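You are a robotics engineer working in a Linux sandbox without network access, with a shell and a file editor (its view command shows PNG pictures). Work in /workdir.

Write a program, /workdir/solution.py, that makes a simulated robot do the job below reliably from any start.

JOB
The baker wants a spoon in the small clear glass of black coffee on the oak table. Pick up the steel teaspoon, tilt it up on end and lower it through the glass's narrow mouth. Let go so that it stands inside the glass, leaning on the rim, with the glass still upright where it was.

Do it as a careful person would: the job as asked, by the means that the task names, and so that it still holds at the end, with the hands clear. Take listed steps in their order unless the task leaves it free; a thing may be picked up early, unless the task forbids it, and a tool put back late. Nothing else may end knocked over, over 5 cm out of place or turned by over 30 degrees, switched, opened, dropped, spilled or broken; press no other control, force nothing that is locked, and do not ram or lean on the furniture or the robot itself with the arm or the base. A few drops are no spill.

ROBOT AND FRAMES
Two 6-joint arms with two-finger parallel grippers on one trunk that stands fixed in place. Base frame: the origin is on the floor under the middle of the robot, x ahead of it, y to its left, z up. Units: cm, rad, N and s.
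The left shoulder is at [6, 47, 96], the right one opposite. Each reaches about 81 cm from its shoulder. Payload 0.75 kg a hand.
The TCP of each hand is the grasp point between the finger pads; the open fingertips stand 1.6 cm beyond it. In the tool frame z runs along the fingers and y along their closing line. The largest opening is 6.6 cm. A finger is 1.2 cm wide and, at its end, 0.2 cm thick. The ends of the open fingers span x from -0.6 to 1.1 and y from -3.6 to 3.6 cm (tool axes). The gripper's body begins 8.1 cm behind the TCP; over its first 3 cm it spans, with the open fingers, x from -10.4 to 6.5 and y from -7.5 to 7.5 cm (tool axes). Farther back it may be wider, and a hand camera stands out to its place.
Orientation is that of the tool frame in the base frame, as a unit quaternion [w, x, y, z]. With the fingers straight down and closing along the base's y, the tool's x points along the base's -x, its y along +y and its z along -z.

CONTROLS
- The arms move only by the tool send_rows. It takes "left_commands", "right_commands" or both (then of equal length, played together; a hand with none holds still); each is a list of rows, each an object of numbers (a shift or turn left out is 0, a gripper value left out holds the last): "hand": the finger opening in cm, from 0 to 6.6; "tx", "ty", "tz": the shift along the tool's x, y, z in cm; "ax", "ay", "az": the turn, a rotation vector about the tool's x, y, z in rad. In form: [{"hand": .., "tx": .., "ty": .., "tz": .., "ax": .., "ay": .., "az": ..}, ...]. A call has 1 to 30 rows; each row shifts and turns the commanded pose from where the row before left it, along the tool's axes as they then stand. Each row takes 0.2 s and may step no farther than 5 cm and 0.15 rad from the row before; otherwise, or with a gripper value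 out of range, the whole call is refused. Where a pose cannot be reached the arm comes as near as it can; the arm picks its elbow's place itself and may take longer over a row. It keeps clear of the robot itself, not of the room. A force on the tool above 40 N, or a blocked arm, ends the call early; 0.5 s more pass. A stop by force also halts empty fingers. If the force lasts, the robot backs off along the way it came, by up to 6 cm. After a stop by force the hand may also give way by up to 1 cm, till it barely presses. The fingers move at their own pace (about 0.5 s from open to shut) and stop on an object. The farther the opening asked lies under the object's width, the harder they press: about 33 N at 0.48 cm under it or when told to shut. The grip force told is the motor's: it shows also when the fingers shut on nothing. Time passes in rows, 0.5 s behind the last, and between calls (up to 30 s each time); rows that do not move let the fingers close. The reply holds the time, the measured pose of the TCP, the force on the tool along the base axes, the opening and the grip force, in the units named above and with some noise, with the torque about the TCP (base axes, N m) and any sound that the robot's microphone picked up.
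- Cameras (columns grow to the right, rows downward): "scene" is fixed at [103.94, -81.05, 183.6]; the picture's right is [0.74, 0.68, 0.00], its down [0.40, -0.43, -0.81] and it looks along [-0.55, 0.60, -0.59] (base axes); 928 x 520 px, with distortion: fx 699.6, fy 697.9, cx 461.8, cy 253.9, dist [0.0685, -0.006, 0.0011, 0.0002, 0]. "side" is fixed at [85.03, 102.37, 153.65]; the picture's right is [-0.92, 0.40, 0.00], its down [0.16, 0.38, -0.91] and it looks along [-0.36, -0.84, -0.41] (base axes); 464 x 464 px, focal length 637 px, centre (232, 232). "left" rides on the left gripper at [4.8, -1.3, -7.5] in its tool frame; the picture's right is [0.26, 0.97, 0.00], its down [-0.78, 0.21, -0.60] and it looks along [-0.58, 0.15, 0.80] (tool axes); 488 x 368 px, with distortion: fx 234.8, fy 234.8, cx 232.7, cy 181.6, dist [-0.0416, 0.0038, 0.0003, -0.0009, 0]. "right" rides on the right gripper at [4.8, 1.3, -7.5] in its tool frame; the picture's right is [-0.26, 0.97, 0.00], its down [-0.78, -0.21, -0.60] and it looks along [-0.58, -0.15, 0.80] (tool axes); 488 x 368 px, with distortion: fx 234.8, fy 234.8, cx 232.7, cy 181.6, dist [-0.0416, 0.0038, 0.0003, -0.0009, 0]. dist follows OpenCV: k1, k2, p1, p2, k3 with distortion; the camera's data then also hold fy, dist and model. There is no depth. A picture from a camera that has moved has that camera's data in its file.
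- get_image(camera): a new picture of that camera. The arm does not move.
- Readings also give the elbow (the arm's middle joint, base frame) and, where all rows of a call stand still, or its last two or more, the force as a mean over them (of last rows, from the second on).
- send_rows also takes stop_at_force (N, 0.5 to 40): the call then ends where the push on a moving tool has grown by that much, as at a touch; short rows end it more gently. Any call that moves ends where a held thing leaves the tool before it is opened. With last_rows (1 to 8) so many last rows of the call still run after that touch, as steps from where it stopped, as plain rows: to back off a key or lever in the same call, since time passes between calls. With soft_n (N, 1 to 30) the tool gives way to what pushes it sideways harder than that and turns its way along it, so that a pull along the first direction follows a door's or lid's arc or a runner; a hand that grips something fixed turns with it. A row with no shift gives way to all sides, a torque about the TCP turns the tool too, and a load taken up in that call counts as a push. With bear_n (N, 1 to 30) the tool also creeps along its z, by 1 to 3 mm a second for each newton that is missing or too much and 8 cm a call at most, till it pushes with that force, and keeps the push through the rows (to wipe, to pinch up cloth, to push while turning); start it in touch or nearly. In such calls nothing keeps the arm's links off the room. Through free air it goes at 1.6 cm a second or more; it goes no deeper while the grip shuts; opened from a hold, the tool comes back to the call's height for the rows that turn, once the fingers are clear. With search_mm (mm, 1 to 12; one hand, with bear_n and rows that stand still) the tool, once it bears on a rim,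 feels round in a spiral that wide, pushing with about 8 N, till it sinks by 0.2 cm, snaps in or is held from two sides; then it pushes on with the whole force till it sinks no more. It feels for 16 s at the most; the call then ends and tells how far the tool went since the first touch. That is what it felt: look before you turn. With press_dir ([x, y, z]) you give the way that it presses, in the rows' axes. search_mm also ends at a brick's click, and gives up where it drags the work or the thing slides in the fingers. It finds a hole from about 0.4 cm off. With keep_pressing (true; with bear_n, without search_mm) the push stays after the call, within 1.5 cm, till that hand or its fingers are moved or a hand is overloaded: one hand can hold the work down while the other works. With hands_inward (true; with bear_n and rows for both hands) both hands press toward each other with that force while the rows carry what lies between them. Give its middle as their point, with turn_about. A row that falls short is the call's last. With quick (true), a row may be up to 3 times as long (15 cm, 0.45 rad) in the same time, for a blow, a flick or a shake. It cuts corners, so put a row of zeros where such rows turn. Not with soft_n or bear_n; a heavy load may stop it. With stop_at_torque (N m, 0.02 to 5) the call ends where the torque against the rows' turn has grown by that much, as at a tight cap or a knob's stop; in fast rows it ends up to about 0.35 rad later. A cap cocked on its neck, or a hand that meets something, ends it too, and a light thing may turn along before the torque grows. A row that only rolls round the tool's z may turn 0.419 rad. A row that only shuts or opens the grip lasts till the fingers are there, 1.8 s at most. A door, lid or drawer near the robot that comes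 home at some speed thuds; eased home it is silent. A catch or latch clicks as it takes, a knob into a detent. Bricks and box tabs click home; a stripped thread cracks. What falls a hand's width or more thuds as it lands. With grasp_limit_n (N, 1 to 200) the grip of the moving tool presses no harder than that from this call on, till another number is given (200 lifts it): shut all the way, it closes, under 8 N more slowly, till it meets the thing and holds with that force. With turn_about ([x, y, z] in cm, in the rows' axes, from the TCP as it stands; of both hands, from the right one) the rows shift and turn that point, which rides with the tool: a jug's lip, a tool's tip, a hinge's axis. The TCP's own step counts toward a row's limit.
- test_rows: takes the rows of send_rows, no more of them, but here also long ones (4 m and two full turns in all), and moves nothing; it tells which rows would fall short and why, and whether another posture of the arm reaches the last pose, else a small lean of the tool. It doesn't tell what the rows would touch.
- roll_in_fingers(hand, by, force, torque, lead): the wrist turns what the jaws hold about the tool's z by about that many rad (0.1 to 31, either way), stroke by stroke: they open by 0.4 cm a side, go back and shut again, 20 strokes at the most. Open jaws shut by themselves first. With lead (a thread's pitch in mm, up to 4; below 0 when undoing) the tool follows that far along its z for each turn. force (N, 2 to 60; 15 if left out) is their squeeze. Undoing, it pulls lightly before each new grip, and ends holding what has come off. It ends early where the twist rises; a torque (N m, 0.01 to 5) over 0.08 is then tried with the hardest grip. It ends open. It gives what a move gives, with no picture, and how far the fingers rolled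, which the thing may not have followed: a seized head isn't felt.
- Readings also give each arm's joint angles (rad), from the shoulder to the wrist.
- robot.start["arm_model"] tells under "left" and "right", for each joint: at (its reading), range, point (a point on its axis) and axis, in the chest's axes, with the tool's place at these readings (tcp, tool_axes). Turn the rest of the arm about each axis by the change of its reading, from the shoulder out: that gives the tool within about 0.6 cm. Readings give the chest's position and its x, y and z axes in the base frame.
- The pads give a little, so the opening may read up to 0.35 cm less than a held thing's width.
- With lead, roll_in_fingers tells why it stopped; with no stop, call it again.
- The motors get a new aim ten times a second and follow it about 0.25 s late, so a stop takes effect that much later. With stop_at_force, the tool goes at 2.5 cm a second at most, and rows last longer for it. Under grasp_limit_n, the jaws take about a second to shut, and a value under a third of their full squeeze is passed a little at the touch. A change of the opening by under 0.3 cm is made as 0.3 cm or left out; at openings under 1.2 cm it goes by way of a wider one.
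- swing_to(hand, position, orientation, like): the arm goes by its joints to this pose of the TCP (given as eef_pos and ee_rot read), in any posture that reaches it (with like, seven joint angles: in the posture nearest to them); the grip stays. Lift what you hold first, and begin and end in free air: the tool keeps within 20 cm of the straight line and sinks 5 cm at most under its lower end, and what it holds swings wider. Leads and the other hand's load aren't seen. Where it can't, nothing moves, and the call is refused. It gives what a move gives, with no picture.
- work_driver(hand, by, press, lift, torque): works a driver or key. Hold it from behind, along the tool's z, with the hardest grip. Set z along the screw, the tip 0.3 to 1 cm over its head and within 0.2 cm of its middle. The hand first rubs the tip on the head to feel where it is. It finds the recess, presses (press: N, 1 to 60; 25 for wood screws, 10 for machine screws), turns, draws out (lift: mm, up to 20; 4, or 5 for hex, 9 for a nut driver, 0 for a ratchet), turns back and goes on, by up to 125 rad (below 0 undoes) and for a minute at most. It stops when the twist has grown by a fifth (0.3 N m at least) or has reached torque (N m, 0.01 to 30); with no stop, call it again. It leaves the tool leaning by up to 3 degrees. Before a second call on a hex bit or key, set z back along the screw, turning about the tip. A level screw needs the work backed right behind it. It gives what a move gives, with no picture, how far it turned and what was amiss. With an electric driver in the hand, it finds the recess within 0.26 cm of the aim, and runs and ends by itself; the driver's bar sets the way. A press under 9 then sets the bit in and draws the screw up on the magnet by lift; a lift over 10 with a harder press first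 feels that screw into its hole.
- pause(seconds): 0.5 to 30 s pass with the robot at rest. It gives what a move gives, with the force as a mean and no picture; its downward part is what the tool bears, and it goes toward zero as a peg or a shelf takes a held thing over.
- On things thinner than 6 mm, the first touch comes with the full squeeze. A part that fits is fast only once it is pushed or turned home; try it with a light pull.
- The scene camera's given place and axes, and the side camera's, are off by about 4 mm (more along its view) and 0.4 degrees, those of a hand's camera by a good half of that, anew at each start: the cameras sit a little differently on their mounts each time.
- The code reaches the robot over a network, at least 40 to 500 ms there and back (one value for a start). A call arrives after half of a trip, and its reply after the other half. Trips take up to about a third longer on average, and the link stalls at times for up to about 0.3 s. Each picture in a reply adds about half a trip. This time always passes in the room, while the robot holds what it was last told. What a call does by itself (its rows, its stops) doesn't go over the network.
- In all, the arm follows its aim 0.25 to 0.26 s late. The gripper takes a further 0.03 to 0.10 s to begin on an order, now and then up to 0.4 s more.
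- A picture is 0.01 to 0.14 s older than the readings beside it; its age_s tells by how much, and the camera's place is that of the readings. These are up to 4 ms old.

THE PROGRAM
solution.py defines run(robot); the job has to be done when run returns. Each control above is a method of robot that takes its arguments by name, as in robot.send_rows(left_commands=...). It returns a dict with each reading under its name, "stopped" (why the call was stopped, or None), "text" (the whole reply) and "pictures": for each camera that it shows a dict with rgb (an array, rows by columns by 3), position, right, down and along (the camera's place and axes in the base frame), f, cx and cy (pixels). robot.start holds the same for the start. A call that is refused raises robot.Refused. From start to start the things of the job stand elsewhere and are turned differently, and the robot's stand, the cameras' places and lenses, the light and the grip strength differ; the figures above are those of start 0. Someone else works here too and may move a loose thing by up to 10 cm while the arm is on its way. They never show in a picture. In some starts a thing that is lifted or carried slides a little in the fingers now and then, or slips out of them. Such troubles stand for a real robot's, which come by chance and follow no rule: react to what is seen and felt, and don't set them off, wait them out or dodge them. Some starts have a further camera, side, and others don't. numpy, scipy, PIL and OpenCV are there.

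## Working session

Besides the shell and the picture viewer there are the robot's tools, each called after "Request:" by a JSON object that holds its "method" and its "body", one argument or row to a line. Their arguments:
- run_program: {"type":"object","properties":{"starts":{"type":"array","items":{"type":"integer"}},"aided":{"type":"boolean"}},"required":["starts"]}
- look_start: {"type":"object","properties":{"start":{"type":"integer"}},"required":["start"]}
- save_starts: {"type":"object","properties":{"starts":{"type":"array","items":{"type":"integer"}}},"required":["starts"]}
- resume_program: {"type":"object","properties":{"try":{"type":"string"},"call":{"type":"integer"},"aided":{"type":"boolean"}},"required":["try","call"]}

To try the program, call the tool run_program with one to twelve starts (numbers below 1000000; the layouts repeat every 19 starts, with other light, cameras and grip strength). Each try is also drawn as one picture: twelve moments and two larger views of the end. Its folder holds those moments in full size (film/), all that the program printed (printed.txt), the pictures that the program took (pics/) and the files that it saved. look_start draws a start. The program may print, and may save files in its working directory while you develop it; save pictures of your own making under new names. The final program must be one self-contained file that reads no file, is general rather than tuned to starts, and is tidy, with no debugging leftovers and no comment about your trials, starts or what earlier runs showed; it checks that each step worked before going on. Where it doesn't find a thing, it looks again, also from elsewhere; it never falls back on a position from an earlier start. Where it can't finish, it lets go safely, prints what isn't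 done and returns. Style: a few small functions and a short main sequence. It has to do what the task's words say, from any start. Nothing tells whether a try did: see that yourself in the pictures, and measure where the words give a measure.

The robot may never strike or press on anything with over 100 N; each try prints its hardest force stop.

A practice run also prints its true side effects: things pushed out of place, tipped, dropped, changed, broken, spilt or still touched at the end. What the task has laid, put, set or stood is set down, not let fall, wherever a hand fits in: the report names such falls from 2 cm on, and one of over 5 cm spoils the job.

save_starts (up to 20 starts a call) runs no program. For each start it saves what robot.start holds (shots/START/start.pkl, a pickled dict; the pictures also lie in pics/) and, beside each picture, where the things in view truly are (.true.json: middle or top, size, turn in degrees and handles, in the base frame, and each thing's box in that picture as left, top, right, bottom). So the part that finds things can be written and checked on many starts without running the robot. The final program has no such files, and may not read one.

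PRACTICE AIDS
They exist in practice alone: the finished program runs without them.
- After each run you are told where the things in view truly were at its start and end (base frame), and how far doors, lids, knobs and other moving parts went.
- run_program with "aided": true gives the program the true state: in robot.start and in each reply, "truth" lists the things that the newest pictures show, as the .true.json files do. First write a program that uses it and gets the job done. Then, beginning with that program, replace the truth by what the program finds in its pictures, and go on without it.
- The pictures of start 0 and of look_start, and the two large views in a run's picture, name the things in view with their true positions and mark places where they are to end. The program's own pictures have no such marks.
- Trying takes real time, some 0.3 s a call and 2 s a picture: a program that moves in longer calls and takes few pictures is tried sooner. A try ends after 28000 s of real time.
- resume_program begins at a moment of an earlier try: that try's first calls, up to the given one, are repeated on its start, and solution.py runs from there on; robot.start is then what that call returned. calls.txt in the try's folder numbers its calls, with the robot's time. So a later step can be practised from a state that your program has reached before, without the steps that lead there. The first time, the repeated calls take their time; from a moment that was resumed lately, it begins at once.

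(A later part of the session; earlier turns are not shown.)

```bash
cd /workdir; wc -l dev/parts/*.py; cat dev/parts/1_shapes.py dev/parts/2_seeing.py
```

```text
  132 dev/parts/1_shapes.py
  249 dev/parts/2_seeing.py
  139 dev/parts/3_moving.py
  101 dev/parts/4_planning.py
  238 dev/parts/5_job.py
  859 total
"""Stand the teaspoon, bowl down, in the glass of coffee.

The nearer arm pinches the handle, first sliding the spoon closer if it lies too far off for that.
It turns the spoon on end and lowers it into the glass, while the other hand's camera watches.
Lengths are in cm. Places are those on a chart of the table's top, begun from the scene camera.
The hands' cameras are tied to it by the wood's grain, which also tells where the hands truly are.
"""
import copy
import itertools
from collections import namedtuple

import cv2
import numpy as np
from scipy.optimize import least_squares
from scipy.spatial import cKDTree
from scipy.spatial.transform import Rotation

TABLE, CLEAR = 90.0, 12.0               # the top's height; the height over it at which hands travel
GLASS_HEIGHT, GLASS_RADIUS, GLASS_FLOOR = 8.5, 3.3, 0.5
HOVER = GLASS_HEIGHT + 2.5              # how far over its last place the spoon is lined up
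FINGERTIP = np.array([0.5, 0.0, 1.6])   # in the tool frame
OPEN, AJAR, STRADDLE, LOOSE = 6.6, 4.0, 2.0, 0.65               # finger openings
PLAY = np.array([.002, .017, 0, .007, .003, .004, .003])        # by how much each joint trails its command
X, Y, UP = np.eye(3)
DEG = np.pi / 180

Pose = namedtuple("Pose", "p R")


class Setback(Exception):
    """A step did not work out."""


# ---------------------------------------------------------------- shapes

def unit(v):
    return v / np.linalg.norm(v)


def rot(vector):
    return Rotation.from_rotvec(vector).as_matrix()


def turn(R0, R1):
    """Rotation vector from R0 to R1, in R0's axes."""
    return Rotation.from_matrix(R0.T @ R1).as_rotvec()


def triad(a, b):
    """Axes with x along a and y toward b."""
    z = unit(np.cross(a, b))
    return np.column_stack([unit(a), np.cross(z, unit(a)), z])


def heading(v):
    return np.arctan2(v[1], v[0])


def place(pose, points):
    return pose.p + points @ pose.R.T


def compose(a, b):
    return Pose(place(a, b.p), a.R @ b.R)


def relative(a, b):
    return Pose((b.p - a.p) @ a.R, a.R.T @ b.R)


def shifted(pose, by):
    return Pose(pose.p + by, pose.R)


def between(a, b, t):
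    return Pose(a.p + (b.p - a.p) * t, a.R @ rot(turn(a.R, b.R) * t))


def block(xs, ys, zs):
    return np.array(list(itertools.product(xs, ys, zs)), float)


def circle(radius, z, count=24):
    a = np.arange(count) * 2 * np.pi / count
    return np.column_stack([radius * np.cos(a), radius * np.sin(a), np.full(count, z)])


def spoon_shape():
    """Convex pieces of the spoon as it lies on z = 0, with its bowl toward +x."""
    sections = [  # x, height of the edges, half width, depth under the edges
        (-7.0, .25, .15, .15), (-6.7, .22, .36, .16), (-5.7, .18, .40, .18), (-4.5, .33, .39, .18),
        (-3.3, .56, .36, .18), (-1.3, .95, .29, .18), (0.7, 1.27, .22, .18), (1.9, 1.40, .19, .20),
        (2.6, 1.30, .30, .25), (3.1, 1.20, .90, .60), (3.9, 1.10, 1.32, .95), (4.8, 1.00, 1.43, 1.0),
        (5.7, .93, 1.22, .80), (6.5, .87, .75, .45), (7.0, .83, .15, .10)]
    a = np.linspace(0, np.pi, 5)
    ribs = [np.column_stack([np.full(5, x), w * np.cos(a), h - d * np.sin(a)]) for x, h, w, d in sections]
    return [np.vstack([r0, (r0 + r1) / 2, r1]) for r0, r1 in zip(ribs, ribs[1:])]


def hand_shape(gap):
    """Convex pieces of a gripper in its tool frame: two fingers, their rail, the cameras, the wrist."""
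    g = gap / 2
    tip, root = block((-.1, 1.1), (g, g + .2), (1.6,)), block((-1.5, 2.0), (g + .45, g + 3), (-4.5,))
    finger = np.vstack([tip + (root - tip) * t for t in np.linspace(0, 1, 5)])
    return [finger, finger * (1, -1, 1),
            block(np.linspace(-3.5, 3.5, 3), np.linspace(-7.5, 7.5, 6), (-8.1, -11.5)),
            block(np.linspace(-10.4, 6.5, 7), (-2.5, 0, 2.5), (-8.1, -11, -14)),
            block((-4, 0, 4), (-4, 0, 4), (-14, -18, -22))]


SPOON = spoon_shape()
SPOON_POINTS = np.vstack(SPOON)[::4]
SPOON_TIP, SPOON_NECK, SPOON_GRIP = np.array([[7.0, 0, 0.8], [1.0, 0, 1.2], [-2.8, 0, 0.6]])
COFFEE = np.vstack([circle(2.25, 0.2), circle(2.8, 5.5)])
COFFEE_TOP = np.vstack([circle(2.2 * np.sqrt(share), 5.5, 90) for share in np.linspace(0.02, 1, 25)])
FLIPPED = Pose(1.5 * UP, rot(4 * DEG * Y) @ rot(np.pi * X))     # the spoon lying with its bowl's back up

# What is looked for: its outline, the rating by which its pixels stand out, how far it is apt to be
# shifted along its axes and turned about them round the pivot, and the least contrast that it shows.
Kind = namedtuple("Kind", "name shape rating spread pivot least")
GLASS = Kind("glass", [COFFEE], "dark", np.array([.8, .8, 0, 0, 0, 0]), np.zeros(3), 0.22)
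LYING = Kind("spoon", SPOON, "odd", np.array([.5, .4, 0, .15, 0, .05]), 2.5 * X + 0.9 * UP, 0.2)
HELD = Kind("held spoon", SPOON, "new", np.array([.7, .5, .5, .3, .1, .1]), SPOON_GRIP, 0.25)


def off_glass(points, glass):
    """Least distance of the points from the glass."""
    d = points - glass
    return np.hypot(np.maximum(np.hypot(d[:, 0], d[:, 1]) - GLASS_RADIUS, 0),
                    np.maximum(d[:, 2] - GLASS_HEIGHT, 0)).min()


# ---------------------------------------------------------------- seeing

class View:
    """A picture, its camera, and the pieces of hands that may hide things in it."""

    def __init__(self, picture):
        self.rgb = picture["rgb"].astype(np.float32)
        axes = np.column_stack([picture["right"], picture["down"], picture["along"]])
        self.pose = Pose(np.array(picture["position"], float), Rotation.from_matrix(axes).as_matrix())
        self.f = np.array([picture["f"], picture.get("fy", picture["f"])])
        self.centre = np.array([picture["cx"], picture["cy"]])
        self.dist = np.array(picture.get("dist", np.zeros(5)), float)
        self.grade()
        self.open, self.new = np.ones_like(self.wood), None

    def grade(self):
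        """Rate each pixel: is it wood, how unlike the wood round it is it, how much darker?"""
        red, _, blue = cv2.split(cv2.GaussianBlur(self.rgb, (0, 0), 1))
        self.warmth = (red - blue) / max(np.percentile(red - blue, 95), 40)
        self.wood = ((red - blue > 0.25 * red) & (self.warmth > 0.35)).astype(np.float32)
        weight = self.wood[..., None]
        usual = (self.rgb * weight).sum((0, 1)) / (weight.sum() + 1)
        total, share = (cv2.GaussianBlur(image, (0, 0), 14) for image in (self.rgb * weight, self.wood))
        around = (total + 0.02 * usual) / (share[..., None] + 0.02)
        pale = 1 - (self.rgb[..., 0] - self.rgb[..., 2]) / np.maximum(around[..., 0] - around[..., 2], 5)
        shade = np.log((around[..., 1] + 8) / (self.rgb[..., 1] + 8))
        self.odd = np.clip(np.clip(pale, 0, 1) + 0.6 * np.abs(shade) - 0.12, 0, 1).astype(np.float32)
        self.dark = np.clip(shade / 1.2, 0, 1).astype(np.float32)

    def compare(self, earlier):
        """Rate each pixel by how far it differs from all earlier views that show it, changes of the light apart."""
        now, *before = (np.log(cv2.GaussianBlur(view.rgb, (0, 0), 0.6) + 25) for view in (self, *earlier))
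        self.new = np.ones_like(self.wood)
        for view, then in zip(earlier, before):
            change = np.clip(128 + 100 * (now - then), 0, 255).astype(np.uint8)
            differs = cv2.absdiff(change, cv2.medianBlur(change, 51)).max(2) / np.float32(20)
            self.new = np.minimum(self.new, differs + 1 - view.open)

    def moved(self, change):
        other = copy.copy(self)
        other.pose = Pose(self.pose.p + change[:3], rot(change[3:]) @ self.pose.R)
        return other

    def pixels(self, points):
        q = (points - self.pose.p) @ self.pose.R
        x, y = (np.clip(q[..., i] / np.maximum(q[..., 2], 1e-3), -2, 2) for i in (0, 1))
        k1, k2, p1, p2, k3 = self.dist
        r = x * x + y * y
        g = 1 + r * (k1 + r * (k2 + r * k3))
        return self.centre + self.f * np.stack([x * g + 2 * p1 * x * y + p2 * (r + 2 * x * x),
                                                y * g + 2 * p2 * x * y + p1 * (r + 2 * y * y)], -1)

    def rays(self, pixels):
        flat = cv2.undistortPoints(((pixels - self.centre) / self.f).reshape(-1, 1, 2), np.eye(3), self.dist)
        return np.column_stack([flat[:, 0], np.ones(len(flat))]) @ self.pose.R.T

    def on_table(self, pixels):
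        rays = self.rays(pixels)
        return self.pose.p + rays * (TABLE - self.pose.p[2]) / rays[:, 2:]

    def sample(self, image, points, beyond=0.0):
        return cv2.remap(image, self.pixels(points).astype(np.float32), None, cv2.INTER_LINEAR, borderValue=beyond)

    def silhouette(self, pieces, corner=0, zoom=1, size=None):
        mask = np.zeros(self.wood.shape if size is None else size[::-1], np.uint8)
        for piece in pieces:
            hull = cv2.convexHull(np.round((self.pixels(piece) - corner) * zoom * 8).astype(np.int32))
            cv2.fillConvexPoly(mask, hull, 1, cv2.LINE_8, 3)
        return mask

    def behind(self, pieces):
        """This view, less what the pieces hide."""
        other = copy.copy(self)
        ahead = [piece for piece in pieces if ((piece - self.pose.p) @ self.pose.R[:, 2]).min() > 1]
        other.open = self.open * (1 - cv2.dilate(self.silhouette(ahead), np.ones((5, 5))))
        return other

    def grain(self, grid):
        """The wood's grain seen from above, and where it is seen well."""
        sight = self.pose.p - grid
        seen = self.sample(cv2.erode(self.wood, np.ones((5, 5))), grid) > 0.99
        seen = (seen & (sight[..., 2] > 0.3 * np.linalg.norm(sight, axis=-1))).astype(np.float32)
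        light = np.log(self.sample(self.rgb[..., 1].copy(), grid) + 5) * seen
        fine, coarse = (cv2.GaussianBlur(light, (0, 0), s) / (cv2.GaussianBlur(seen, (0, 0), s) + 1e-4) for s in (1, 6))
        return (fine - coarse) * seen, seen


class Chart:
    """The table's top from above, as far as the arms reach: its grain and its edges."""
    STEP = 0.2
    GRID = np.dstack(np.meshgrid(np.arange(10, 100, STEP), np.arange(-60, 60, STEP), TABLE))

    def __init__(self, view):
        self.grain, self.seen = view.grain(self.GRID)
        bare = (view.sample(view.wood * view.warmth, self.GRID) > 0.55).astype(np.uint8)
        bare = cv2.morphologyEx(bare, cv2.MORPH_OPEN, np.ones((17, 17)))
        top = max(cv2.findContours(bare, cv2.RETR_EXTERNAL, cv2.CHAIN_APPROX_SIMPLE)[0], key=cv2.contourArea)
        corners = self.GRID[tuple(cv2.approxPolyDP(cv2.convexHull(top), 5, True)[:, 0, ::-1].T)]
        self.middle, self.edges = corners.mean(0), []
        for a, b in zip(corners, np.roll(corners, -1, 0)):
            outward = unit(np.cross(b - a, UP))
            in_picture = view.sample(view.open, np.linspace(a, b, 5)[None] + 2 * outward).mean() > 0.5
            self.edges.append((a if in_picture and np.linalg.norm(b - a) > 10 else a + 12 * outward, outward))

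    def inside(self, points):
        """How far each point lies inside the edges; the top is taken to go on a little past the picture."""
        return np.min([(corner - points) @ outward for corner, outward in self.edges], 0)

    def crop(self, view):
        """The view, less what it shows beyond the edges."""
        places, other = view.on_table(np.dstack(np.indices(view.open.shape)[::-1])), copy.copy(view)
        other.open = view.open * (self.inside(places) > 0.3).reshape(view.open.shape)
        return other

    def add(self, view):
        """Fill in grain that no view has shown so far."""
        grain, seen = view.grain(self.GRID)
        fresh = (seen > self.seen) & (np.linalg.norm(self.GRID - view.pose.p, axis=-1) < 40)
        self.grain[fresh], self.seen[fresh] = grain[fresh], 1

    def match(self, view, reach, half):
        """Pixels of a view, and the places that have the same grain."""
        (grain, seen), pixels, places = view.grain(self.GRID), [], []
        both = cv2.blur(seen * self.seen, (2 * half + 1,) * 2)
        edge = reach + half
        for i, j in edge + 6 * np.argwhere(both[edge:-edge:6, edge:-edge:6] > 0.8):
            patch, area = (np.s_[i - n:i + n + 1, j - n:j + n + 1] for n in (half, edge))
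            alike = cv2.matchTemplate(self.grain[area], grain[patch], cv2.TM_CCOEFF_NORMED)
            _, best, _, (a, b) = cv2.minMaxLoc(alike)
            if best > 0.5 and 0 < min(a, b) and max(a, b) < 2 * reach:
                fine = [(v[0] - v[2]) / (2 * (v[0] + v[2] - 2 * v[1]) - 1e-9)
                        for v in (alike[b, a - 1:a + 2], alike[b - 1:b + 2, a])]
                pixels.append(view.pixels(self.GRID[i, j]))
                places.append(self.GRID[i, j] + self.STEP * np.array([a - reach + fine[0], b - reach + fine[1], 0]))
        return np.array(pixels), np.array(places)

    def tie(self, view):
        """The view with its camera moved so that it agrees with the chart, or None."""
        def misfit(c):
            return np.r_[(view.moved(c).on_table(pixels) - places)[:, :2].ravel() / 0.1, c[:3] / 2, c[3:] / 0.2]

        change = np.zeros(6)
        for reach, half in ((40, 14), (7, 12), (3, 10), (3, 10)):
            pixels, places = self.match(view.moved(change), reach, half)
            if len(pixels) < 12:
                note("   tie failed", reach, len(pixels))
                return None
            for loss in ("soft_l1", "cauchy"):
                change = least_squares(misfit, change, loss=loss).x
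        note("   tie", len(pixels), np.median(np.abs(misfit(change))), change[:3], change[3:] / DEG)
        # The fewer the matches, the smaller the shift that they can vouch for.
        plausible = len(pixels) > 30 + 50 * np.linalg.norm(change[:3]) and np.linalg.norm(change[3:]) < 15 * DEG
        return view.moved(change) if plausible and np.median(np.abs(misfit(change))) < 0.75 else None


def probes(view, shape, pose, band, count=300):
    """Points in a thing's frame that are seen just inside and just outside its outline; None if it is hidden."""
    pieces = [place(pose, piece) for piece in shape]
    points = np.vstack(pieces)
    if view.sample(view.open, points[None]).mean() < 0.5:
        return None
    pixels, depth = view.pixels(points), (points - view.pose.p) @ view.pose.R[:, 2]
    zoom = 25 * max(np.median(depth), 5) / view.f[0]
    pad = (25 * band + 5) / zoom
    corner = pixels.min(0) - pad
    mask = view.silhouette(pieces, corner, zoom, ((pixels.max(0) + pad - corner) * zoom).astype(int))
    sides = []
    for side in (mask, 1 - mask):
        near = np.argwhere((side > 0) & (cv2.distanceTransform(side, cv2.DIST_L2, 3) < 25 * band))[:, ::-1]
        near = corner + near[np.random.default_rng(0).integers(len(near), size=count)] / zoom
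        found = view.pose.p + view.rays(near) * depth[cKDTree(pixels).query(near)[1], None]
        sides.append((found[view.sample(view.open, found[None])[0] > 0.9] - pose.p) @ pose.R)
    return sides if min(map(len, sides)) > 0.4 * count else None


def contrast(view, kind, sides, places, turns):
    """For each of many poses: how much higher the rating is inside the outline than outside."""
    inside, outside = (view.sample(getattr(view, kind.rating), places[:, None] + s @ turns.transpose(0, 2, 1)).mean(1)
                       for s in sides)
    return inside - outside


def fit(views, kind, start):
    """The pose near the given one whose outline suits the views best, and its mean contrast."""
    random, pose, best, width = np.random.default_rng(0), start, np.zeros(6), np.ones(6)
    for band in (0.9, 0.6, 0.4):
        seen = [(view, sides) for view in views if (sides := probes(view, kind.shape, pose, band))]
        if not seen:
            return pose, 0.0
        for _ in range(4):
            draws = best + width * random.normal(size=(300, 6)) * (np.arange(300) > 0)[:, None]
            turns = start.R @ rot((draws * kind.spread)[:, 3:])
            places = place(start, kind.pivot + (draws * kind.spread)[:, :3]) - turns @ kind.pivot
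            scores = np.mean([contrast(view, kind, sides, places, turns) for view, sides in seen], 0)
            order = np.argsort(0.002 * (draws ** 2).sum(1) - scores)
            best, width = draws[order[0]], 0.4 * width + 0.6 * draws[order[:15]].std(0)
        pose, width = Pose(places[order[0]], turns[order[0]]), np.maximum(width, 0.25)
    return pose, scores[order[0]]


def likeness(views, kind, pose):
    """A stricter contrast, for which each half has to stand out to either side, and in two views at least."""
    total, seen = np.zeros(4), 0
    for view in views:
        if sides := probes(view, kind.shape, pose, 0.4):
            inside, outside = (view.sample(getattr(view, kind.rating), place(pose, s)[None])[0] for s in sides)
            (front_in, _), (front_out, left_out) = ((s > kind.pivot).T[:2] for s in sides)
            for i, (front, left) in enumerate(itertools.product((True, False), repeat=2)):
                a, b = inside[front_in == front], outside[(front_out == front) & (left_out == left)]
                total[i] += a.mean() - b.mean() if len(a) and len(b) else 0
            seen += 1
    return (total.min() + total.mean()) / 2 / max(seen, 2)


def spots(view, kind, height, inner, outer):
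    """Places on the table over which a round patch stands out from what is round it."""
    grid = Chart.GRID[::2, ::2]
    radius = 2 * Chart.STEP * np.hypot(*np.mgrid[-20:21, -20:21])
    disc, ring = radius < inner, (radius > outer) & (radius < outer + 1)
    rating = view.sample(getattr(view, kind.rating), grid + height * UP, 1.0)
    standing_out = cv2.filter2D(rating, -1, disc / disc.sum() - ring / ring.sum())
    among_wood = cv2.filter2D(view.sample(view.wood, grid + height * UP), -1, ring / ring.sum()) > 0.5
    peaks = (standing_out == cv2.dilate(standing_out, np.ones((7, 7)))) & (standing_out > 0.1) & among_wood
    return grid[peaks][np.argsort(-standing_out[peaks])[:8]]


def streak(view, glass):
    """How much lighter than the rest the lightest part of the coffee's surface is, on a log scale."""
    light = np.log(view.sample(view.rgb[..., 1].copy(), glass + COFFEE_TOP[None]) + 8)
    return np.percentile(light, 98) - np.median(light)


def guesses(view, kind):
    """Poses in which the glass or the lying spoon may be; a spoon is tried every way round from its bowl, either side up."""
    if kind is GLASS:
        return [Pose(spot, np.eye(3)) for spot in spots(view, kind, 4, 2.3, 5.5)]
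    found, jitter = [], np.random.default_rng(0).uniform(-1, 1, (150, 3)) * (0.5, 0.5, 0.27)
    for bowl in spots(view, kind, 0.8, 1.2, 2.6):
        tried = []
        for R in rot(np.arange(0, 2 * np.pi, 0.5)[:, None] * UP):
            if sides := probes(view, SPOON, Pose(bowl - 4.8 * R[:, 0], R), 0.8, 80):
                turns = rot(jitter[:, 2:] * UP) @ R
                places = bowl + jitter * (1, 1, 0) - 4.8 * turns[:, :, 0]
                scores = contrast(view, kind, sides, places, turns)
                tried.append((scores.max(), Pose(places[scores.argmax()], turns[scores.argmax()])))
        found += [pose for _, pose in sorted(tried, key=lambda t: -t[0])[:1]]
    return found + [compose(pose, FLIPPED) for pose in found]
```

```bash
cd /workdir; cat dev/parts/3_moving.py dev/parts/4_planning.py
```

```text
# ---------------------------------------------------------------- moving

class Arm:
    """One arm: its kinematics, its readings, how far the hand truly lies from them, and its load."""

    def __init__(self, robot, side):
        self.robot, self.side, self.reply = robot, side, robot.start
        model = robot.start["arm_model"][side]
        shoulder, elbow, wrist = np.array(model["point"])[[1, 3, 5]]
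        self.shoulder = shoulder + robot.start["chest position"]
        self.upper, self.fore, self.hand = np.linalg.norm(np.diff([shoulder, elbow, wrist, model["tcp"]], axis=0), axis=1)
        self.crook = np.arctan2((elbow - shoulder) @ np.cross(model["axis"][1], UP), (elbow - shoulder)[2]) - model["at"][1]
        self.sense, self.limits = np.sign(model["axis"][0][2]), np.array(model["range"])
        self.offset, self.twist, self.lag = np.zeros(3), np.eye(3), np.zeros(7)
        self.mount = relative(self.pose, View(robot.start["pictures"][side]).pose)
        self.home, self.load = self.q, None

    @property
    def gap(self):
        return self.reply[self.side + "_finger_gap"]

    @property
    def reading(self):
        R = Rotation.from_quat(self.reply[self.side + "_ee_rot"], scalar_first=True).as_matrix()
        return Pose(np.array(self.reply[self.side + "_eef_pos"]), R)

    @property
    def pose(self):
        return Pose(self.reading.p + self.offset, self.twist @ self.reading.R)

    @property
    def q(self):
        return self.inverse(self.pose)

    def correct(self, camera):
        """Take the hand to be where its camera is found to be."""
        R = camera.R @ self.mount.R.T
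        self.offset, self.twist = camera.p - R @ self.mount.p - self.reading.p, R @ self.reading.R.T

    def forward(self, q):
        waist = rot(self.sense * q[0] * UP)
        upper, fore = waist @ rot((q[1] + self.crook) * Y), waist @ rot((q[1] + q[3]) * Y)
        R = fore @ Rotation.from_euler("ZYZ", [self.sense * q[4], q[5], self.sense * q[6]]).as_matrix()
        p = self.shoulder + self.upper * upper[:, 2] + self.fore * fore[:, 2] + self.hand * R[:, 2]
        return Pose(p + self.offset, self.twist @ R)

    def wrist(self, pose):
        """From the shoulder to the wrist."""
        return pose.p - self.offset - self.hand * pose.R[:, 2] @ self.twist - self.shoulder

    def inverse(self, pose):
        wrist = self.wrist(pose)
        a, b, d = self.upper, self.fore, min(np.linalg.norm(wrist), self.upper + self.fore - 0.1)
        upper = np.arccos(unit(wrist)[2]) - np.arccos((a * a + d * d - b * b) / (2 * a * d))
        fore = upper + np.arccos((d * d - a * a - b * b) / (2 * a * b))
        W = (self.twist @ rot(heading(wrist) * UP) @ rot(fore * Y)).T @ pose.R
        return np.array([self.sense * heading(wrist), upper - self.crook, 0, fore - upper + self.crook,
                         self.sense * heading(W[:, 2]), np.arccos(np.clip(W[2, 2], -1, 1)),
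                         self.sense * np.arctan2(W[2, 1], -W[2, 0])])

    def reaches(self, pose, spare=1.5):
        """Is the pose within reach and within the joints' limits, with something to spare?"""
        if not 20 < np.linalg.norm(self.wrist(pose)) < self.upper + self.fore - spare:
            return False
        q = self.inverse(pose)
        return q[5] > 0.3 and np.delete(np.minimum(q - self.limits[:, 0], self.limits[:, 1] - q), 2).min() > 0.08 * spare

    def body(self):
        """Convex pieces of the hand and the arm as they stand, the fingers first."""
        joints = np.array([self.shoulder + self.wrist(self.pose), self.reply[self.side + "_elbow"], self.shoulder])
        housings = [joint + self.offset + block(*[(-3, 3)] * 3) for joint in joints]
        return [place(self.pose, piece) for piece in hand_shape(self.gap)] + [np.vstack(housings[i:i + 2]) for i in (0, 1)]

    def points(self, pose, gap=OPEN):
        """Points on the hand and on what it holds."""
        return place(pose, np.vstack(hand_shape(gap) + ([place(self.load, SPOON_POINTS)] if self.load else [])))

    def raised(self, q, height):
        """The posture with all of the hand and its load at least so high over the table, by the shoulder alone."""
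        for _ in range(4):
            pose = self.forward(q)
            lack = max(TABLE + height - self.points(pose, self.gap)[:, 2].min(), 0)
            q = q - np.eye(7)[1] * lack / np.linalg.norm(pose.p - self.shoulder)
        return q

    def send(self, rows, **options):
        for i in range(0, len(rows), 30):
            self.reply = self.robot.send_rows(**{self.side + "_commands": rows[i:i + 30]}, **options)
            note("     ", self.side, self.reply["time_s"], self.pose.p, self.gap, self.reply[self.side + "_ft_force"], self.reply["stopped"] or "")
            if self.load and self.gap < 0.05:
                self.load = None
                raise Setback("the spoon slipped out of the fingers")
            if self.reply["stopped"]:
                raise Setback(f"the {self.side} arm was stopped: {self.reply['stopped']}")

    def follow(self, path, step=2.5, **options):
        """Send the hand through poses, in rows of at most this step."""
        rows = []
        for a, b in zip([self.pose] + path, path):
            w = turn(a.R, b.R)
            n = int(max(np.linalg.norm(b.p - a.p) / step, np.linalg.norm(w) / 0.12)) + 1
            for i in range(n):
                values = np.r_[(b.p - a.p) @ a.R @ rot(w * i / n), w] / n
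                rows.append(dict(zip(("tx", "ty", "tz", "ax", "ay", "az"), values.tolist())))
            self.lag = np.clip(self.lag + self.inverse(b) - self.inverse(a), -PLAY, PLAY)
        self.send(rows, **options)

    def move(self, goal, within=0.25, step=2.5):
        """Go straight to a pose, taking up the joints' play first, and make good what is left undone."""
        for _ in range(4):
            if np.linalg.norm(goal.p - self.pose.p) < within and np.linalg.norm(turn(self.pose.R, goal.R)) < 2 * DEG:
                return
            q = self.inverse(goal)
            lead = np.clip(self.lag + 6 * (q - self.q), -PLAY, PLAY) - self.lag
            note("      to", goal.p)
            self.follow([self.forward(self.q + lead), self.forward(q + lead)], step)
        if np.linalg.norm(goal.p - self.pose.p) > within + 1:
            raise Setback(f"the {self.side} hand did not get where it was sent")

    def travel(self, q):
        """Go to a posture by the joints, keeping above the things on the table."""
        q = self.raised(q, CLEAR)
        if np.abs(q - self.q).max() > 0.05:
            note("   travel", self.side, q)
            self.follow([self.forward(self.raised(self.q + (q - self.q) * t, CLEAR)) for t in np.linspace(0, 1, 13)], 3.5)
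            self.move(self.forward(q), 1.0)

    def lift(self):
        """Rise to the height of travel."""
        self.move(self.forward(self.raised(self.q, CLEAR)), 1.0)

    def grip(self, gap):
        self.send([{"hand": gap}])

    def press(self, path=None):
        """Follow a path, or stay, with the fingertips bearing lightly on the table."""
        self.follow(path or [self.pose] * 5, 1.0, bear_n=3, press_dir=(-UP @ self.pose.R).tolist())


# ---------------------------------------------------------------- planning

Hold = namedtuple("Hold", "point lean tilt skew side")


def on_tiptoe(point, R):
    """The tool's pose, so turned, with its fingertips on the table either side of a point."""
    p = point - R @ FINGERTIP
    p[2] = TABLE - (np.vstack(hand_shape(LOOSE)[:2]) @ R[2]).min()
    return Pose(p, R)


def astride(spoon, hold):
    """The tool's pose with its fingertips on the table either side of the handle.

    It points toward the bowl by lean and sideways by tilt; side 1 has the camera over the handle's end."""
    R = (rot((heading(spoon.R[:, 0]) + hold.skew * DEG) * UP) @ rot(hold.tilt * DEG * X) @ rot(-hold.lean * DEG * Y)
         @ np.diag([-hold.side, hold.side, -1]))
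    return on_tiptoe(place(spoon, hold.point), R)


def hover(pose, height):
    """So high up on the way in to a pose. The way runs along the fingers, but for its last centimetre."""
    return shifted(pose, min(height, 1) * UP + max(height - 1, 0) * pose.R[:, 2] / pose.R[2, 2])


def fits(arm, pose, glass, spare=1.5, heights=(0, 4, 8)):
    """Can the hand come down to this pose, clear of the glass and with its body clear of the table?"""
    return (all(arm.reaches(above, spare) and off_glass(arm.points(above, STRADDLE), glass) > spare
                for above in (hover(pose, height) for height in heights))
            and place(pose, np.vstack(hand_shape(OPEN)[2:]))[:, 2].min() > TABLE + 2)


def plan_entry(arm, held, glass, spare):
    """The tool's pose with the held spoon just over the glass's floor, leaning away from the hand, or None."""
    tip, grip, plans = place(held, SPOON_TIP), place(held, SPOON_GRIP), []
    for lean, aside in itertools.product(range(-6, 25, 4), (0, 12, -12, 24, -24, 36, -36)):
        ahead = rot((heading(glass - arm.shoulder) + aside * DEG) * UP)[:, 0]
        R = triad(-UP - np.tan(lean * DEG) * ahead, ahead) @ triad(tip - grip, UP).T
        pose = Pose(glass + (GLASS_FLOOR + 0.5) * UP - 0.04 * lean * ahead - R @ tip, R)
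        hand = place(pose, np.vstack(hand_shape(AJAR)))
        crowding = max(1.2 - off_glass(hand, glass), 0)
        ends = shifted(pose, crowding * UP), shifted(pose, HOVER * UP)
        if crowding < 1.2 - 0.3 * spare and hand[:, 2].min() > TABLE + 2 and all(arm.reaches(end, spare) for end in ends):
            strain = max(0.4 / arm.inverse(end)[5] + (not arm.reaches(end, 3.0)) for end in ends)
            plans.append((abs(lean - 12) / 8 + 3 * crowding + strain + np.linalg.norm(turn(arm.pose.R, R)), ends[0]))
    return min(plans, key=lambda plan: plan[0])[1] if plans else None


def plan_pinch(arm, spoon, glass, spare):
    """A level hold on the handle's edges from which the spoon can be stood in the glass, or None."""
    for skew, lean in itertools.product((0, 9, -9), (12, 7, 17, 2, 22)):
        hold = Hold(SPOON_GRIP, lean, 0, skew, 1)
        pose = astride(spoon, hold)
        if fits(arm, pose, glass, spare) and plan_entry(arm, relative(pose, spoon), glass, 2.0):
            return hold
    return None


def slide_path(arm, spoon, goal, hold, lean, glass):
    """The tool's poses on a slide that ends level, with this lean; None unless all keeps off the glass and in reach."""
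    path, room = [], min(off_glass(place(spoon, SPOON_POINTS), glass), 2)
    start, end = astride(spoon, hold), astride(goal, hold._replace(lean=lean, tilt=0))
    for t in np.linspace(0, 1, 7)[1:]:
        lying = between(spoon, goal, t)
        path.append(on_tiptoe(place(lying, hold.point), between(start, end, t).R))
        if not fits(arm, path[-1], glass, 1.0, [0]) or off_glass(place(lying, SPOON_POINTS), glass) < room:
            return None
    return path if np.abs(np.diff([arm.inverse(pose) for pose in [start] + path], axis=0)).max() < 1 else None


def plan_slide(arm, spoon, glass, chart):
    """How to straddle the handle where it stands off the table, and a short slide to a place where it can be pinched."""
    angles, steps = np.arange(-45, 46, 5), np.arange(-24, 25, 2)
    point = SPOON_NECK if spoon.R[2, 2] > 0 else SPOON_GRIP
    slants, holds = sorted(block(angles, angles, (0, 25, -25)), key=lambda slant: slant ** 2 @ (1, 2, 3)), []
    for side in (1, -1):
        tried = (Hold(point, *slant, side) for slant in slants)
        holds += itertools.islice((hold for hold in tried if fits(arm, astride(spoon, hold), glass)), 4)
    moves = sorted(block(steps, steps, np.arange(-150, 151, 30)), key=lambda m: np.hypot(m[0], m[1]) + abs(m[2]) / 15)
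    for spare, (dx, dy, spin) in itertools.product((3.5, 2.2), moves if holds else ()):
        goal = Pose(spoon.p + (dx, dy, 0), rot(spin * DEG * UP) @ spoon.R)
        points = place(goal, block((-7, 0, 7), (0,), (0,)))
        if chart.inside(points).min() > spare and off_glass(points, glass) > 2 * spare and plan_pinch(arm, goal, glass, spare):
            for lean, hold in itertools.product((0, 12, 24, 36), holds):
                if path := slide_path(arm, spoon, goal, hold, lean, glass):
                    return hold, path
    raise Setback("the spoon lies where no hand can take it")


def plan_view(arm, target, downs):
    """A posture in which the hand's camera sees the target, past the fingers and so steeply down, or None."""
    sight = arm.mount.R @ (0, -0.3, 1)
    for distance, down, aside in itertools.product((30, 34, 38, 44), downs, (0, 15, -15)):
        look = rot((heading(target - arm.shoulder) + aside * DEG) * UP) @ rot(down * DEG * Y) @ X
        R = triad(look, -UP) @ triad(sight, X).T
        if arm.reaches(pose := Pose(target - distance * look - R @ arm.mount.p, R)):
            return arm.inverse(pose)
    return None
```

```bash
cd /workdir; cat dev/parts/5_job.py; cat dev/shim.py dev/mk.sh dev/ed.py
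```

```text
# ---------------------------------------------------------------- the job

class Job:
    def __init__(self, robot):
        self.robot = robot
        self.chart = Chart(View(robot.start["pictures"]["scene"]))
        self.arm, self.watcher = Arm(robot, "left"), Arm(robot, "right")
        self.glass, self.glass_seen, self.spoon = self.chart.middle, False, None
        self.pinch = self.held = None   # the hand's pose at the pick-up, and the spoon's in it
        self.backdrops = []             # views of the glass while it was empty

    def view(self, arm=None):
        """A new view from the scene camera, or from a hand, whose pose it corrects."""
        camera = arm.side if arm else "scene"
        view = View(self.robot.get_image(camera=camera)["pictures"][camera])
        if arm:
            view.pose = compose(arm.pose, arm.mount)
            if tied := self.chart.tie(view):
                view = tied
                arm.correct(view.pose)
                self.chart.add(view)
        note_view(self, camera, view)
        return view.behind([piece for a in (self.arm, self.watcher) for piece in a.body()[:2 if a is arm else None]])

    def candidates(self, kind, views, earlier):
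        """Where within the arms' reach the thing may be, each with its likeness, the likeliest first."""
        shoulders = np.array([self.arm.shoulder, self.watcher.shoulder])
        starts = [pose for view in views[-2:] for pose in guesses(view, kind)
                  if self.chart.inside(pose.p) > -5 and np.linalg.norm(pose.p - shoulders, axis=1).min() < 82]
        poses = [fit(views, kind, start)[0] for start in starts + [pose for pose, _ in earlier[:2]]]
        return sorted(((pose, likeness(views, kind, pose)) for pose in poses), key=lambda found: -found[1])

    def find(self, kind, scout, around, hidden_by=()):
        """Look for the glass or the lying spoon, aiming a hand at what may be it, else at spots round about."""
        looks, found, aimed = [], [], []
        for count in range(1, 10):
            looks.append(self.view(scout).behind(hidden_by))
            found = self.candidates(kind, looks[-2:] + [self.view().behind(hidden_by)], found)
            note("find", kind.name, *[x for pose, score in found[:1] for x in (pose.p, heading(pose.R[:, 0]) / DEG, pose.R[2, 2], score)], len(found), [(p.p[:2].round().tolist(), round(float(s), 2)) for p, s in found if np.linalg.norm(p.p - found[0][0].p) > 3][:1])
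            if found and found[0][1] > kind.least * (0.8 + 0.5 / count):    # the sooner, the plainer it has to be
                return found[0][0]
            spots = [pose.p for pose, score in found if score > kind.least / 2] + [around, *(around + circle(14, 0, 6))]
            for spot in spots:
                if all(np.linalg.norm(spot - old) > 6 for old in aimed):
                    aimed.append(spot)
                    if (posture := plan_view(scout, spot, (70, 55, 40))) is not None:
                        scout.travel(posture)
                        break
        raise Setback(f"the {kind.name} was not found")

    def find_glass(self):
        """Find the glass with the working arm out of the way, and set the other hand to watch it."""
        self.arm.travel(self.arm.home)
        self.glass, self.glass_seen = self.find(GLASS, self.watcher, self.glass).p, True
        posture = plan_view(self.watcher, self.glass + 10 * UP, (36, 30, 24))
        self.watcher.travel(self.watcher.home if posture is None else posture)

    def find_spoon(self):
        """Find the spoon on the table, and give the work to the arm nearer to it."""
        around = np.append(self.arm.pose.p[:2], TABLE)
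        if self.chart.inside(around) < 0:
            around = self.glass + 15 * unit((self.arm.shoulder - self.glass) * (1, 1, 0))
        self.spoon = self.find(LYING, self.arm, around, [self.glass + COFFEE])
        if np.linalg.norm(self.spoon.p - self.watcher.shoulder) < np.linalg.norm(self.spoon.p - self.arm.shoulder) - 3:
            self.arm, self.watcher = self.watcher, self.arm
            self.find_glass()

    def track(self, kind, near, views):
        pose, score = fit(views, kind, near)
        note("  track", kind.name, pose.p - near.p, turn(near.R, pose.R) / DEG, score)
        if score < kind.least:
            raise Setback(f"the {kind.name} is not where it was")
        return pose

    def check_glass(self):
        """Make sure that the glass has stayed. Gives the views of it, with what is new in them marked."""
        views, self.glass_seen = [self.view(), self.view(self.watcher)], False
        self.glass, self.glass_seen = self.track(GLASS, Pose(self.glass, np.eye(3)), views).p, True
        for view, earlier in zip(views, zip(*self.backdrops)):
            view.compare(earlier)
        return views

    def straddle(self, hold):
        """Bring the fingertips down on the table either side of the handle, looking twice on the way."""
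        arm = self.arm
        note("straddle", hold.point[0], np.array(hold[1:]))
        arm.travel(arm.inverse(hover(astride(self.spoon, hold), CLEAR)))
        for gap, height in ((AJAR, 3.5), (STRADDLE, 1.0)):
            *others, own = (view.behind([self.glass + COFFEE]) for view in (*self.check_glass(), self.view(arm)))
            self.spoon = self.track(LYING, self.spoon, [own] if probes(own, SPOON, self.spoon, 0.9) else others)
            goal = astride(self.spoon, hold)
            if not fits(arm, goal, self.glass, 0.3):
                raise Setback("the hand cannot come down on the spoon as planned")
            arm.grip(gap)
            arm.move(hover(goal, height), 0.15 + 0.1 * height)
        arm.move(hover(goal, 0.3), 0.4)
        arm.press()
        note("down", arm.pose.p - goal.p, turn(goal.R, arm.pose.R) / DEG)

    def slide_closer(self):
        hold, path = plan_slide(self.arm, self.spoon, self.glass, self.chart)
        note("slide to", path[-1].p, turn(astride(self.spoon, hold).R, path[-1].R) / DEG)
        self.straddle(hold)
        self.arm.grip(LOOSE)
        self.arm.press(path)

    def pick_up(self, hold):
        arm = self.arm
        self.straddle(hold)
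        arm.grip(0.0)
        note("pinched", arm.gap)
        if not 0.05 < arm.gap < 1.2:
            raise Setback("the fingers did not close on the handle")
        held = relative(arm.pose, self.spoon)
        arm.load = self.held = shifted(held, -place(held, SPOON_GRIP)[1] * Y)
        self.pinch = arm.pose
        arm.lift()

    def put_down(self):
        """Lay the spoon back where it was picked up."""
        self.draw_back()
        self.arm.travel(self.arm.inverse(self.pinch))
        self.view(self.arm)
        self.arm.move(shifted(self.pinch, UP), 0.5, 1.2)
        self.arm.press()
        self.arm.load = None

    def entry(self):
        pose = plan_entry(self.arm, self.arm.load, self.glass, 0.6)
        if pose is None:
            self.put_down()
            raise Setback("the spoon cannot be stood in the glass as it is held")
        return pose

    def sight_load(self):
        """See where the spoon truly is, however it has swung or rolled in the fingers, and so where the fingers are."""
        arm = self.arm
        views, was = self.check_glass(), compose(arm.pose, self.held)
        turns = [rot(swing * Y) @ rot(roll * unit(SPOON_TIP - SPOON_GRIP))
                 for swing in (0, 0.35, -0.35) for roll in np.arange(4) * np.pi / 2]
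        starts = [compose(was, Pose(SPOON_GRIP - R @ SPOON_GRIP, R)) for R in turns]
        spoon, score = max((fit(views, HELD, start) for start in starts), key=lambda found: found[1])
        note("load", score, "grip by", place(spoon, SPOON_GRIP) - place(was, SPOON_GRIP), "tip by", place(spoon, SPOON_TIP) - place(was, SPOON_TIP), turn(was.R, spoon.R) / DEG)
        note_state(self, views, was, spoon)
        if score < HELD.least:
            self.put_down()
            raise Setback("the held spoon was not seen over the glass")
        arm.offset = arm.offset + place(spoon, SPOON_GRIP) - place(was, SPOON_GRIP)
        arm.load = relative(arm.pose, spoon)

    def line_up(self, entry, height):
        """Hold the spoon over the middle of the mouth; gives the hand's pose at the end of the way down."""
        arm = self.arm
        for _ in range(4):
            arm.move(shifted(entry, height * UP))
            self.sight_load()
            entry, tip = self.entry(), place(arm.load, SPOON_TIP)
            amiss = place(entry, tip) - place(arm.pose, tip)
            if np.hypot(*amiss[:2]) < 0.9 and np.linalg.norm(turn(arm.pose.R, entry.R)) < 9 * DEG:
                return entry
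        raise Setback("the spoon did not line up with the glass")

    def stand_in_glass(self):
        arm = self.arm
        self.backdrops = [self.check_glass()]
        arm.travel(arm.raised(arm.inverse(shifted(self.entry(), HOVER * UP)), HOVER + 7))
        self.view(arm)
        self.backdrops.append(self.check_glass())
        entry = self.line_up(self.entry(), HOVER)
        entry = self.line_up(entry, GLASS_HEIGHT + 0.7)
        note("entry", entry.p, "tip z", place(compose(entry, arm.load), SPOON_TIP)[2], "room", off_glass(place(entry, np.vstack(hand_shape(AJAR))), self.glass))
        for height in (6.0, 3.0, 1.0, 0.0):
            arm.move(shifted(entry, height * UP), 0.35, 1.2)
        self.check_glass()
        arm.load = None
        arm.grip(AJAR)

    def spoon_stands(self):
        """With the hand away: does the glass stand, and a handle rise out of the coffee?"""
        self.arm.travel(self.arm.home)
        view = self.check_glass()[1]
        glass = self.track(GLASS, Pose(self.glass, np.eye(3)), [view]).p
        note("streak", streak(view, glass))
        return streak(view, glass) > 0.55

    def draw_back(self):
        """Take the hand up to the height of travel; over the glass, straight up past a handle standing in it."""
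        arm = self.arm
        if not arm.load and arm.gap < STRADDLE - 0.3:
            arm.grip(STRADDLE)
        above = arm.pose.p - self.glass
        if np.hypot(*above[:2]) < 6 and GLASS_HEIGHT < above[2] < 20:
            arm.move(shifted(arm.pose, (21 - above[2]) * UP), 1.0)
        arm.lift()
        if not arm.load and arm.gap < OPEN - 0.3:
            arm.grip(OPEN)

    def advance(self):
        """Look how things stand and take the next step; true once the spoon is seen standing in the glass."""
        self.draw_back()
        if not self.glass_seen:
            self.find_glass()
        if self.arm.load:
            self.stand_in_glass()
        elif self.backdrops and self.spoon_stands():
            return True
        else:
            self.find_spoon()
            self.backdrops = []
            if hold := plan_pinch(self.arm, self.spoon, self.glass, 3.0) or plan_pinch(self.arm, self.spoon, self.glass, 1.5):
                self.pick_up(hold)
            else:
                self.slide_closer()
        return False

    def leave(self):
        """Lay down the spoon if it is still held, and take both hands away."""
        if self.arm.load:
            self.put_down()
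        self.draw_back()
        for arm in (self.arm, self.watcher):
            arm.travel(arm.home)


def attempt(robot, step):
    """Take a step; where it does not work out, say why."""
    try:
        return step()
    except (Setback, robot.Refused) as why:
        print(f"Setback: {why}.")
        return False


def run(robot):
    job = Job(robot)
    done = any(attempt(robot, job.advance) for _ in range(30))
    attempt(robot, job.leave)
    print("The spoon stands in the glass." if done else "Not done: the spoon was not seen standing in the glass.")


# ---- development shim
import pickle as _pickle
np.set_printoptions(precision=2, suppress=True, linewidth=200)
_STATES = []; _TRUTH = {}; _LOG = []; _VIEWS = []
def note(*a):
    _LOG.append(' '.join(str(round(float(x), 2) if isinstance(x, (float, np.floating)) else x) for x in a))
_print = print
def print(*a):
    _print(*a); note('PRINT', *a)
def note_view(job, camera, view):
    _VIEWS.append(dict(camera=camera, n=view.number, pose=tuple(view.pose), truth=dict(_TRUTH), glass=job.glass, bodies={a.side: a.body() for a in (job.arm, job.watcher)},
                       arms={a.side: (tuple(a.pose), a.gap, a.load and tuple(a.load)) for a in (job.arm, job.watcher)}))
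    note('   view', camera, view.number)
def note_state(job, views, was, spoon):
    _STATES.append(dict(views=[v.number for v in views], backdrops=[[v.number for v in b] for b in job.backdrops], was=was and tuple(was), spoon=spoon and tuple(spoon),
                        tool=tuple(job.arm.pose), gap=job.arm.gap, glass=job.glass, truth=dict(_TRUTH)))
class _Spy:
    def __init__(s, robot): s.r = robot; s.start = robot.start; s.Refused = robot.Refused; s.last = {}
    def __getattr__(s, name):
        def call(**k):
            r = getattr(s.r, name)(**k)
            if name == 'send_rows':
                extra = [l for l in r['text'].split('\n') if not l.startswith(('time_s', 'left_', 'right_', 'chest', 'truth', 'left joints', 'right joints'))]
                if extra: note('      TEXT', ' | '.join(extra)[:400])
            if name == 'get_image':
                for t in r.get('truth') or []:
                    _TRUTH[t['name']] = t
                    key = (t.get('centre'), t.get('yaw'), t.get('tilt'))
                    if t['name'] in ('teaspoon', 'coffee glass') and s.last.get(t['name']) != key:
                        note('   TRUTH', t['name'], *key, t['foot_top_z']); s.last[t['name']] = key
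            return r
        return call
_run, _init, _PICS = run, View.__init__, []
def _view_init(self, picture):
    _init(self, picture); self.number = len(_PICS); _PICS.append(picture)
View.__init__ = _view_init
def run(robot):
    try:
        _run(_Spy(robot))
    finally:
        _pickle.dump(dict(pics=_PICS, views=_VIEWS, states=_STATES), open('data.pkl', 'wb'))
        open('log.txt', 'w').write('\n'.join(_LOG))
cat /workdir/dev/parts/*.py > /workdir/dev/main.py; cat /workdir/dev/main.py /workdir/dev/shim.py > /workdir/solution.py
def sub(f,a,b):
    p=f'/workdir/dev/parts/{f}.py'; s=open(p).read(); assert s.count(a)==1,(f,s.count(a),a); open(p,'w').write(s.replace(a,b))
```

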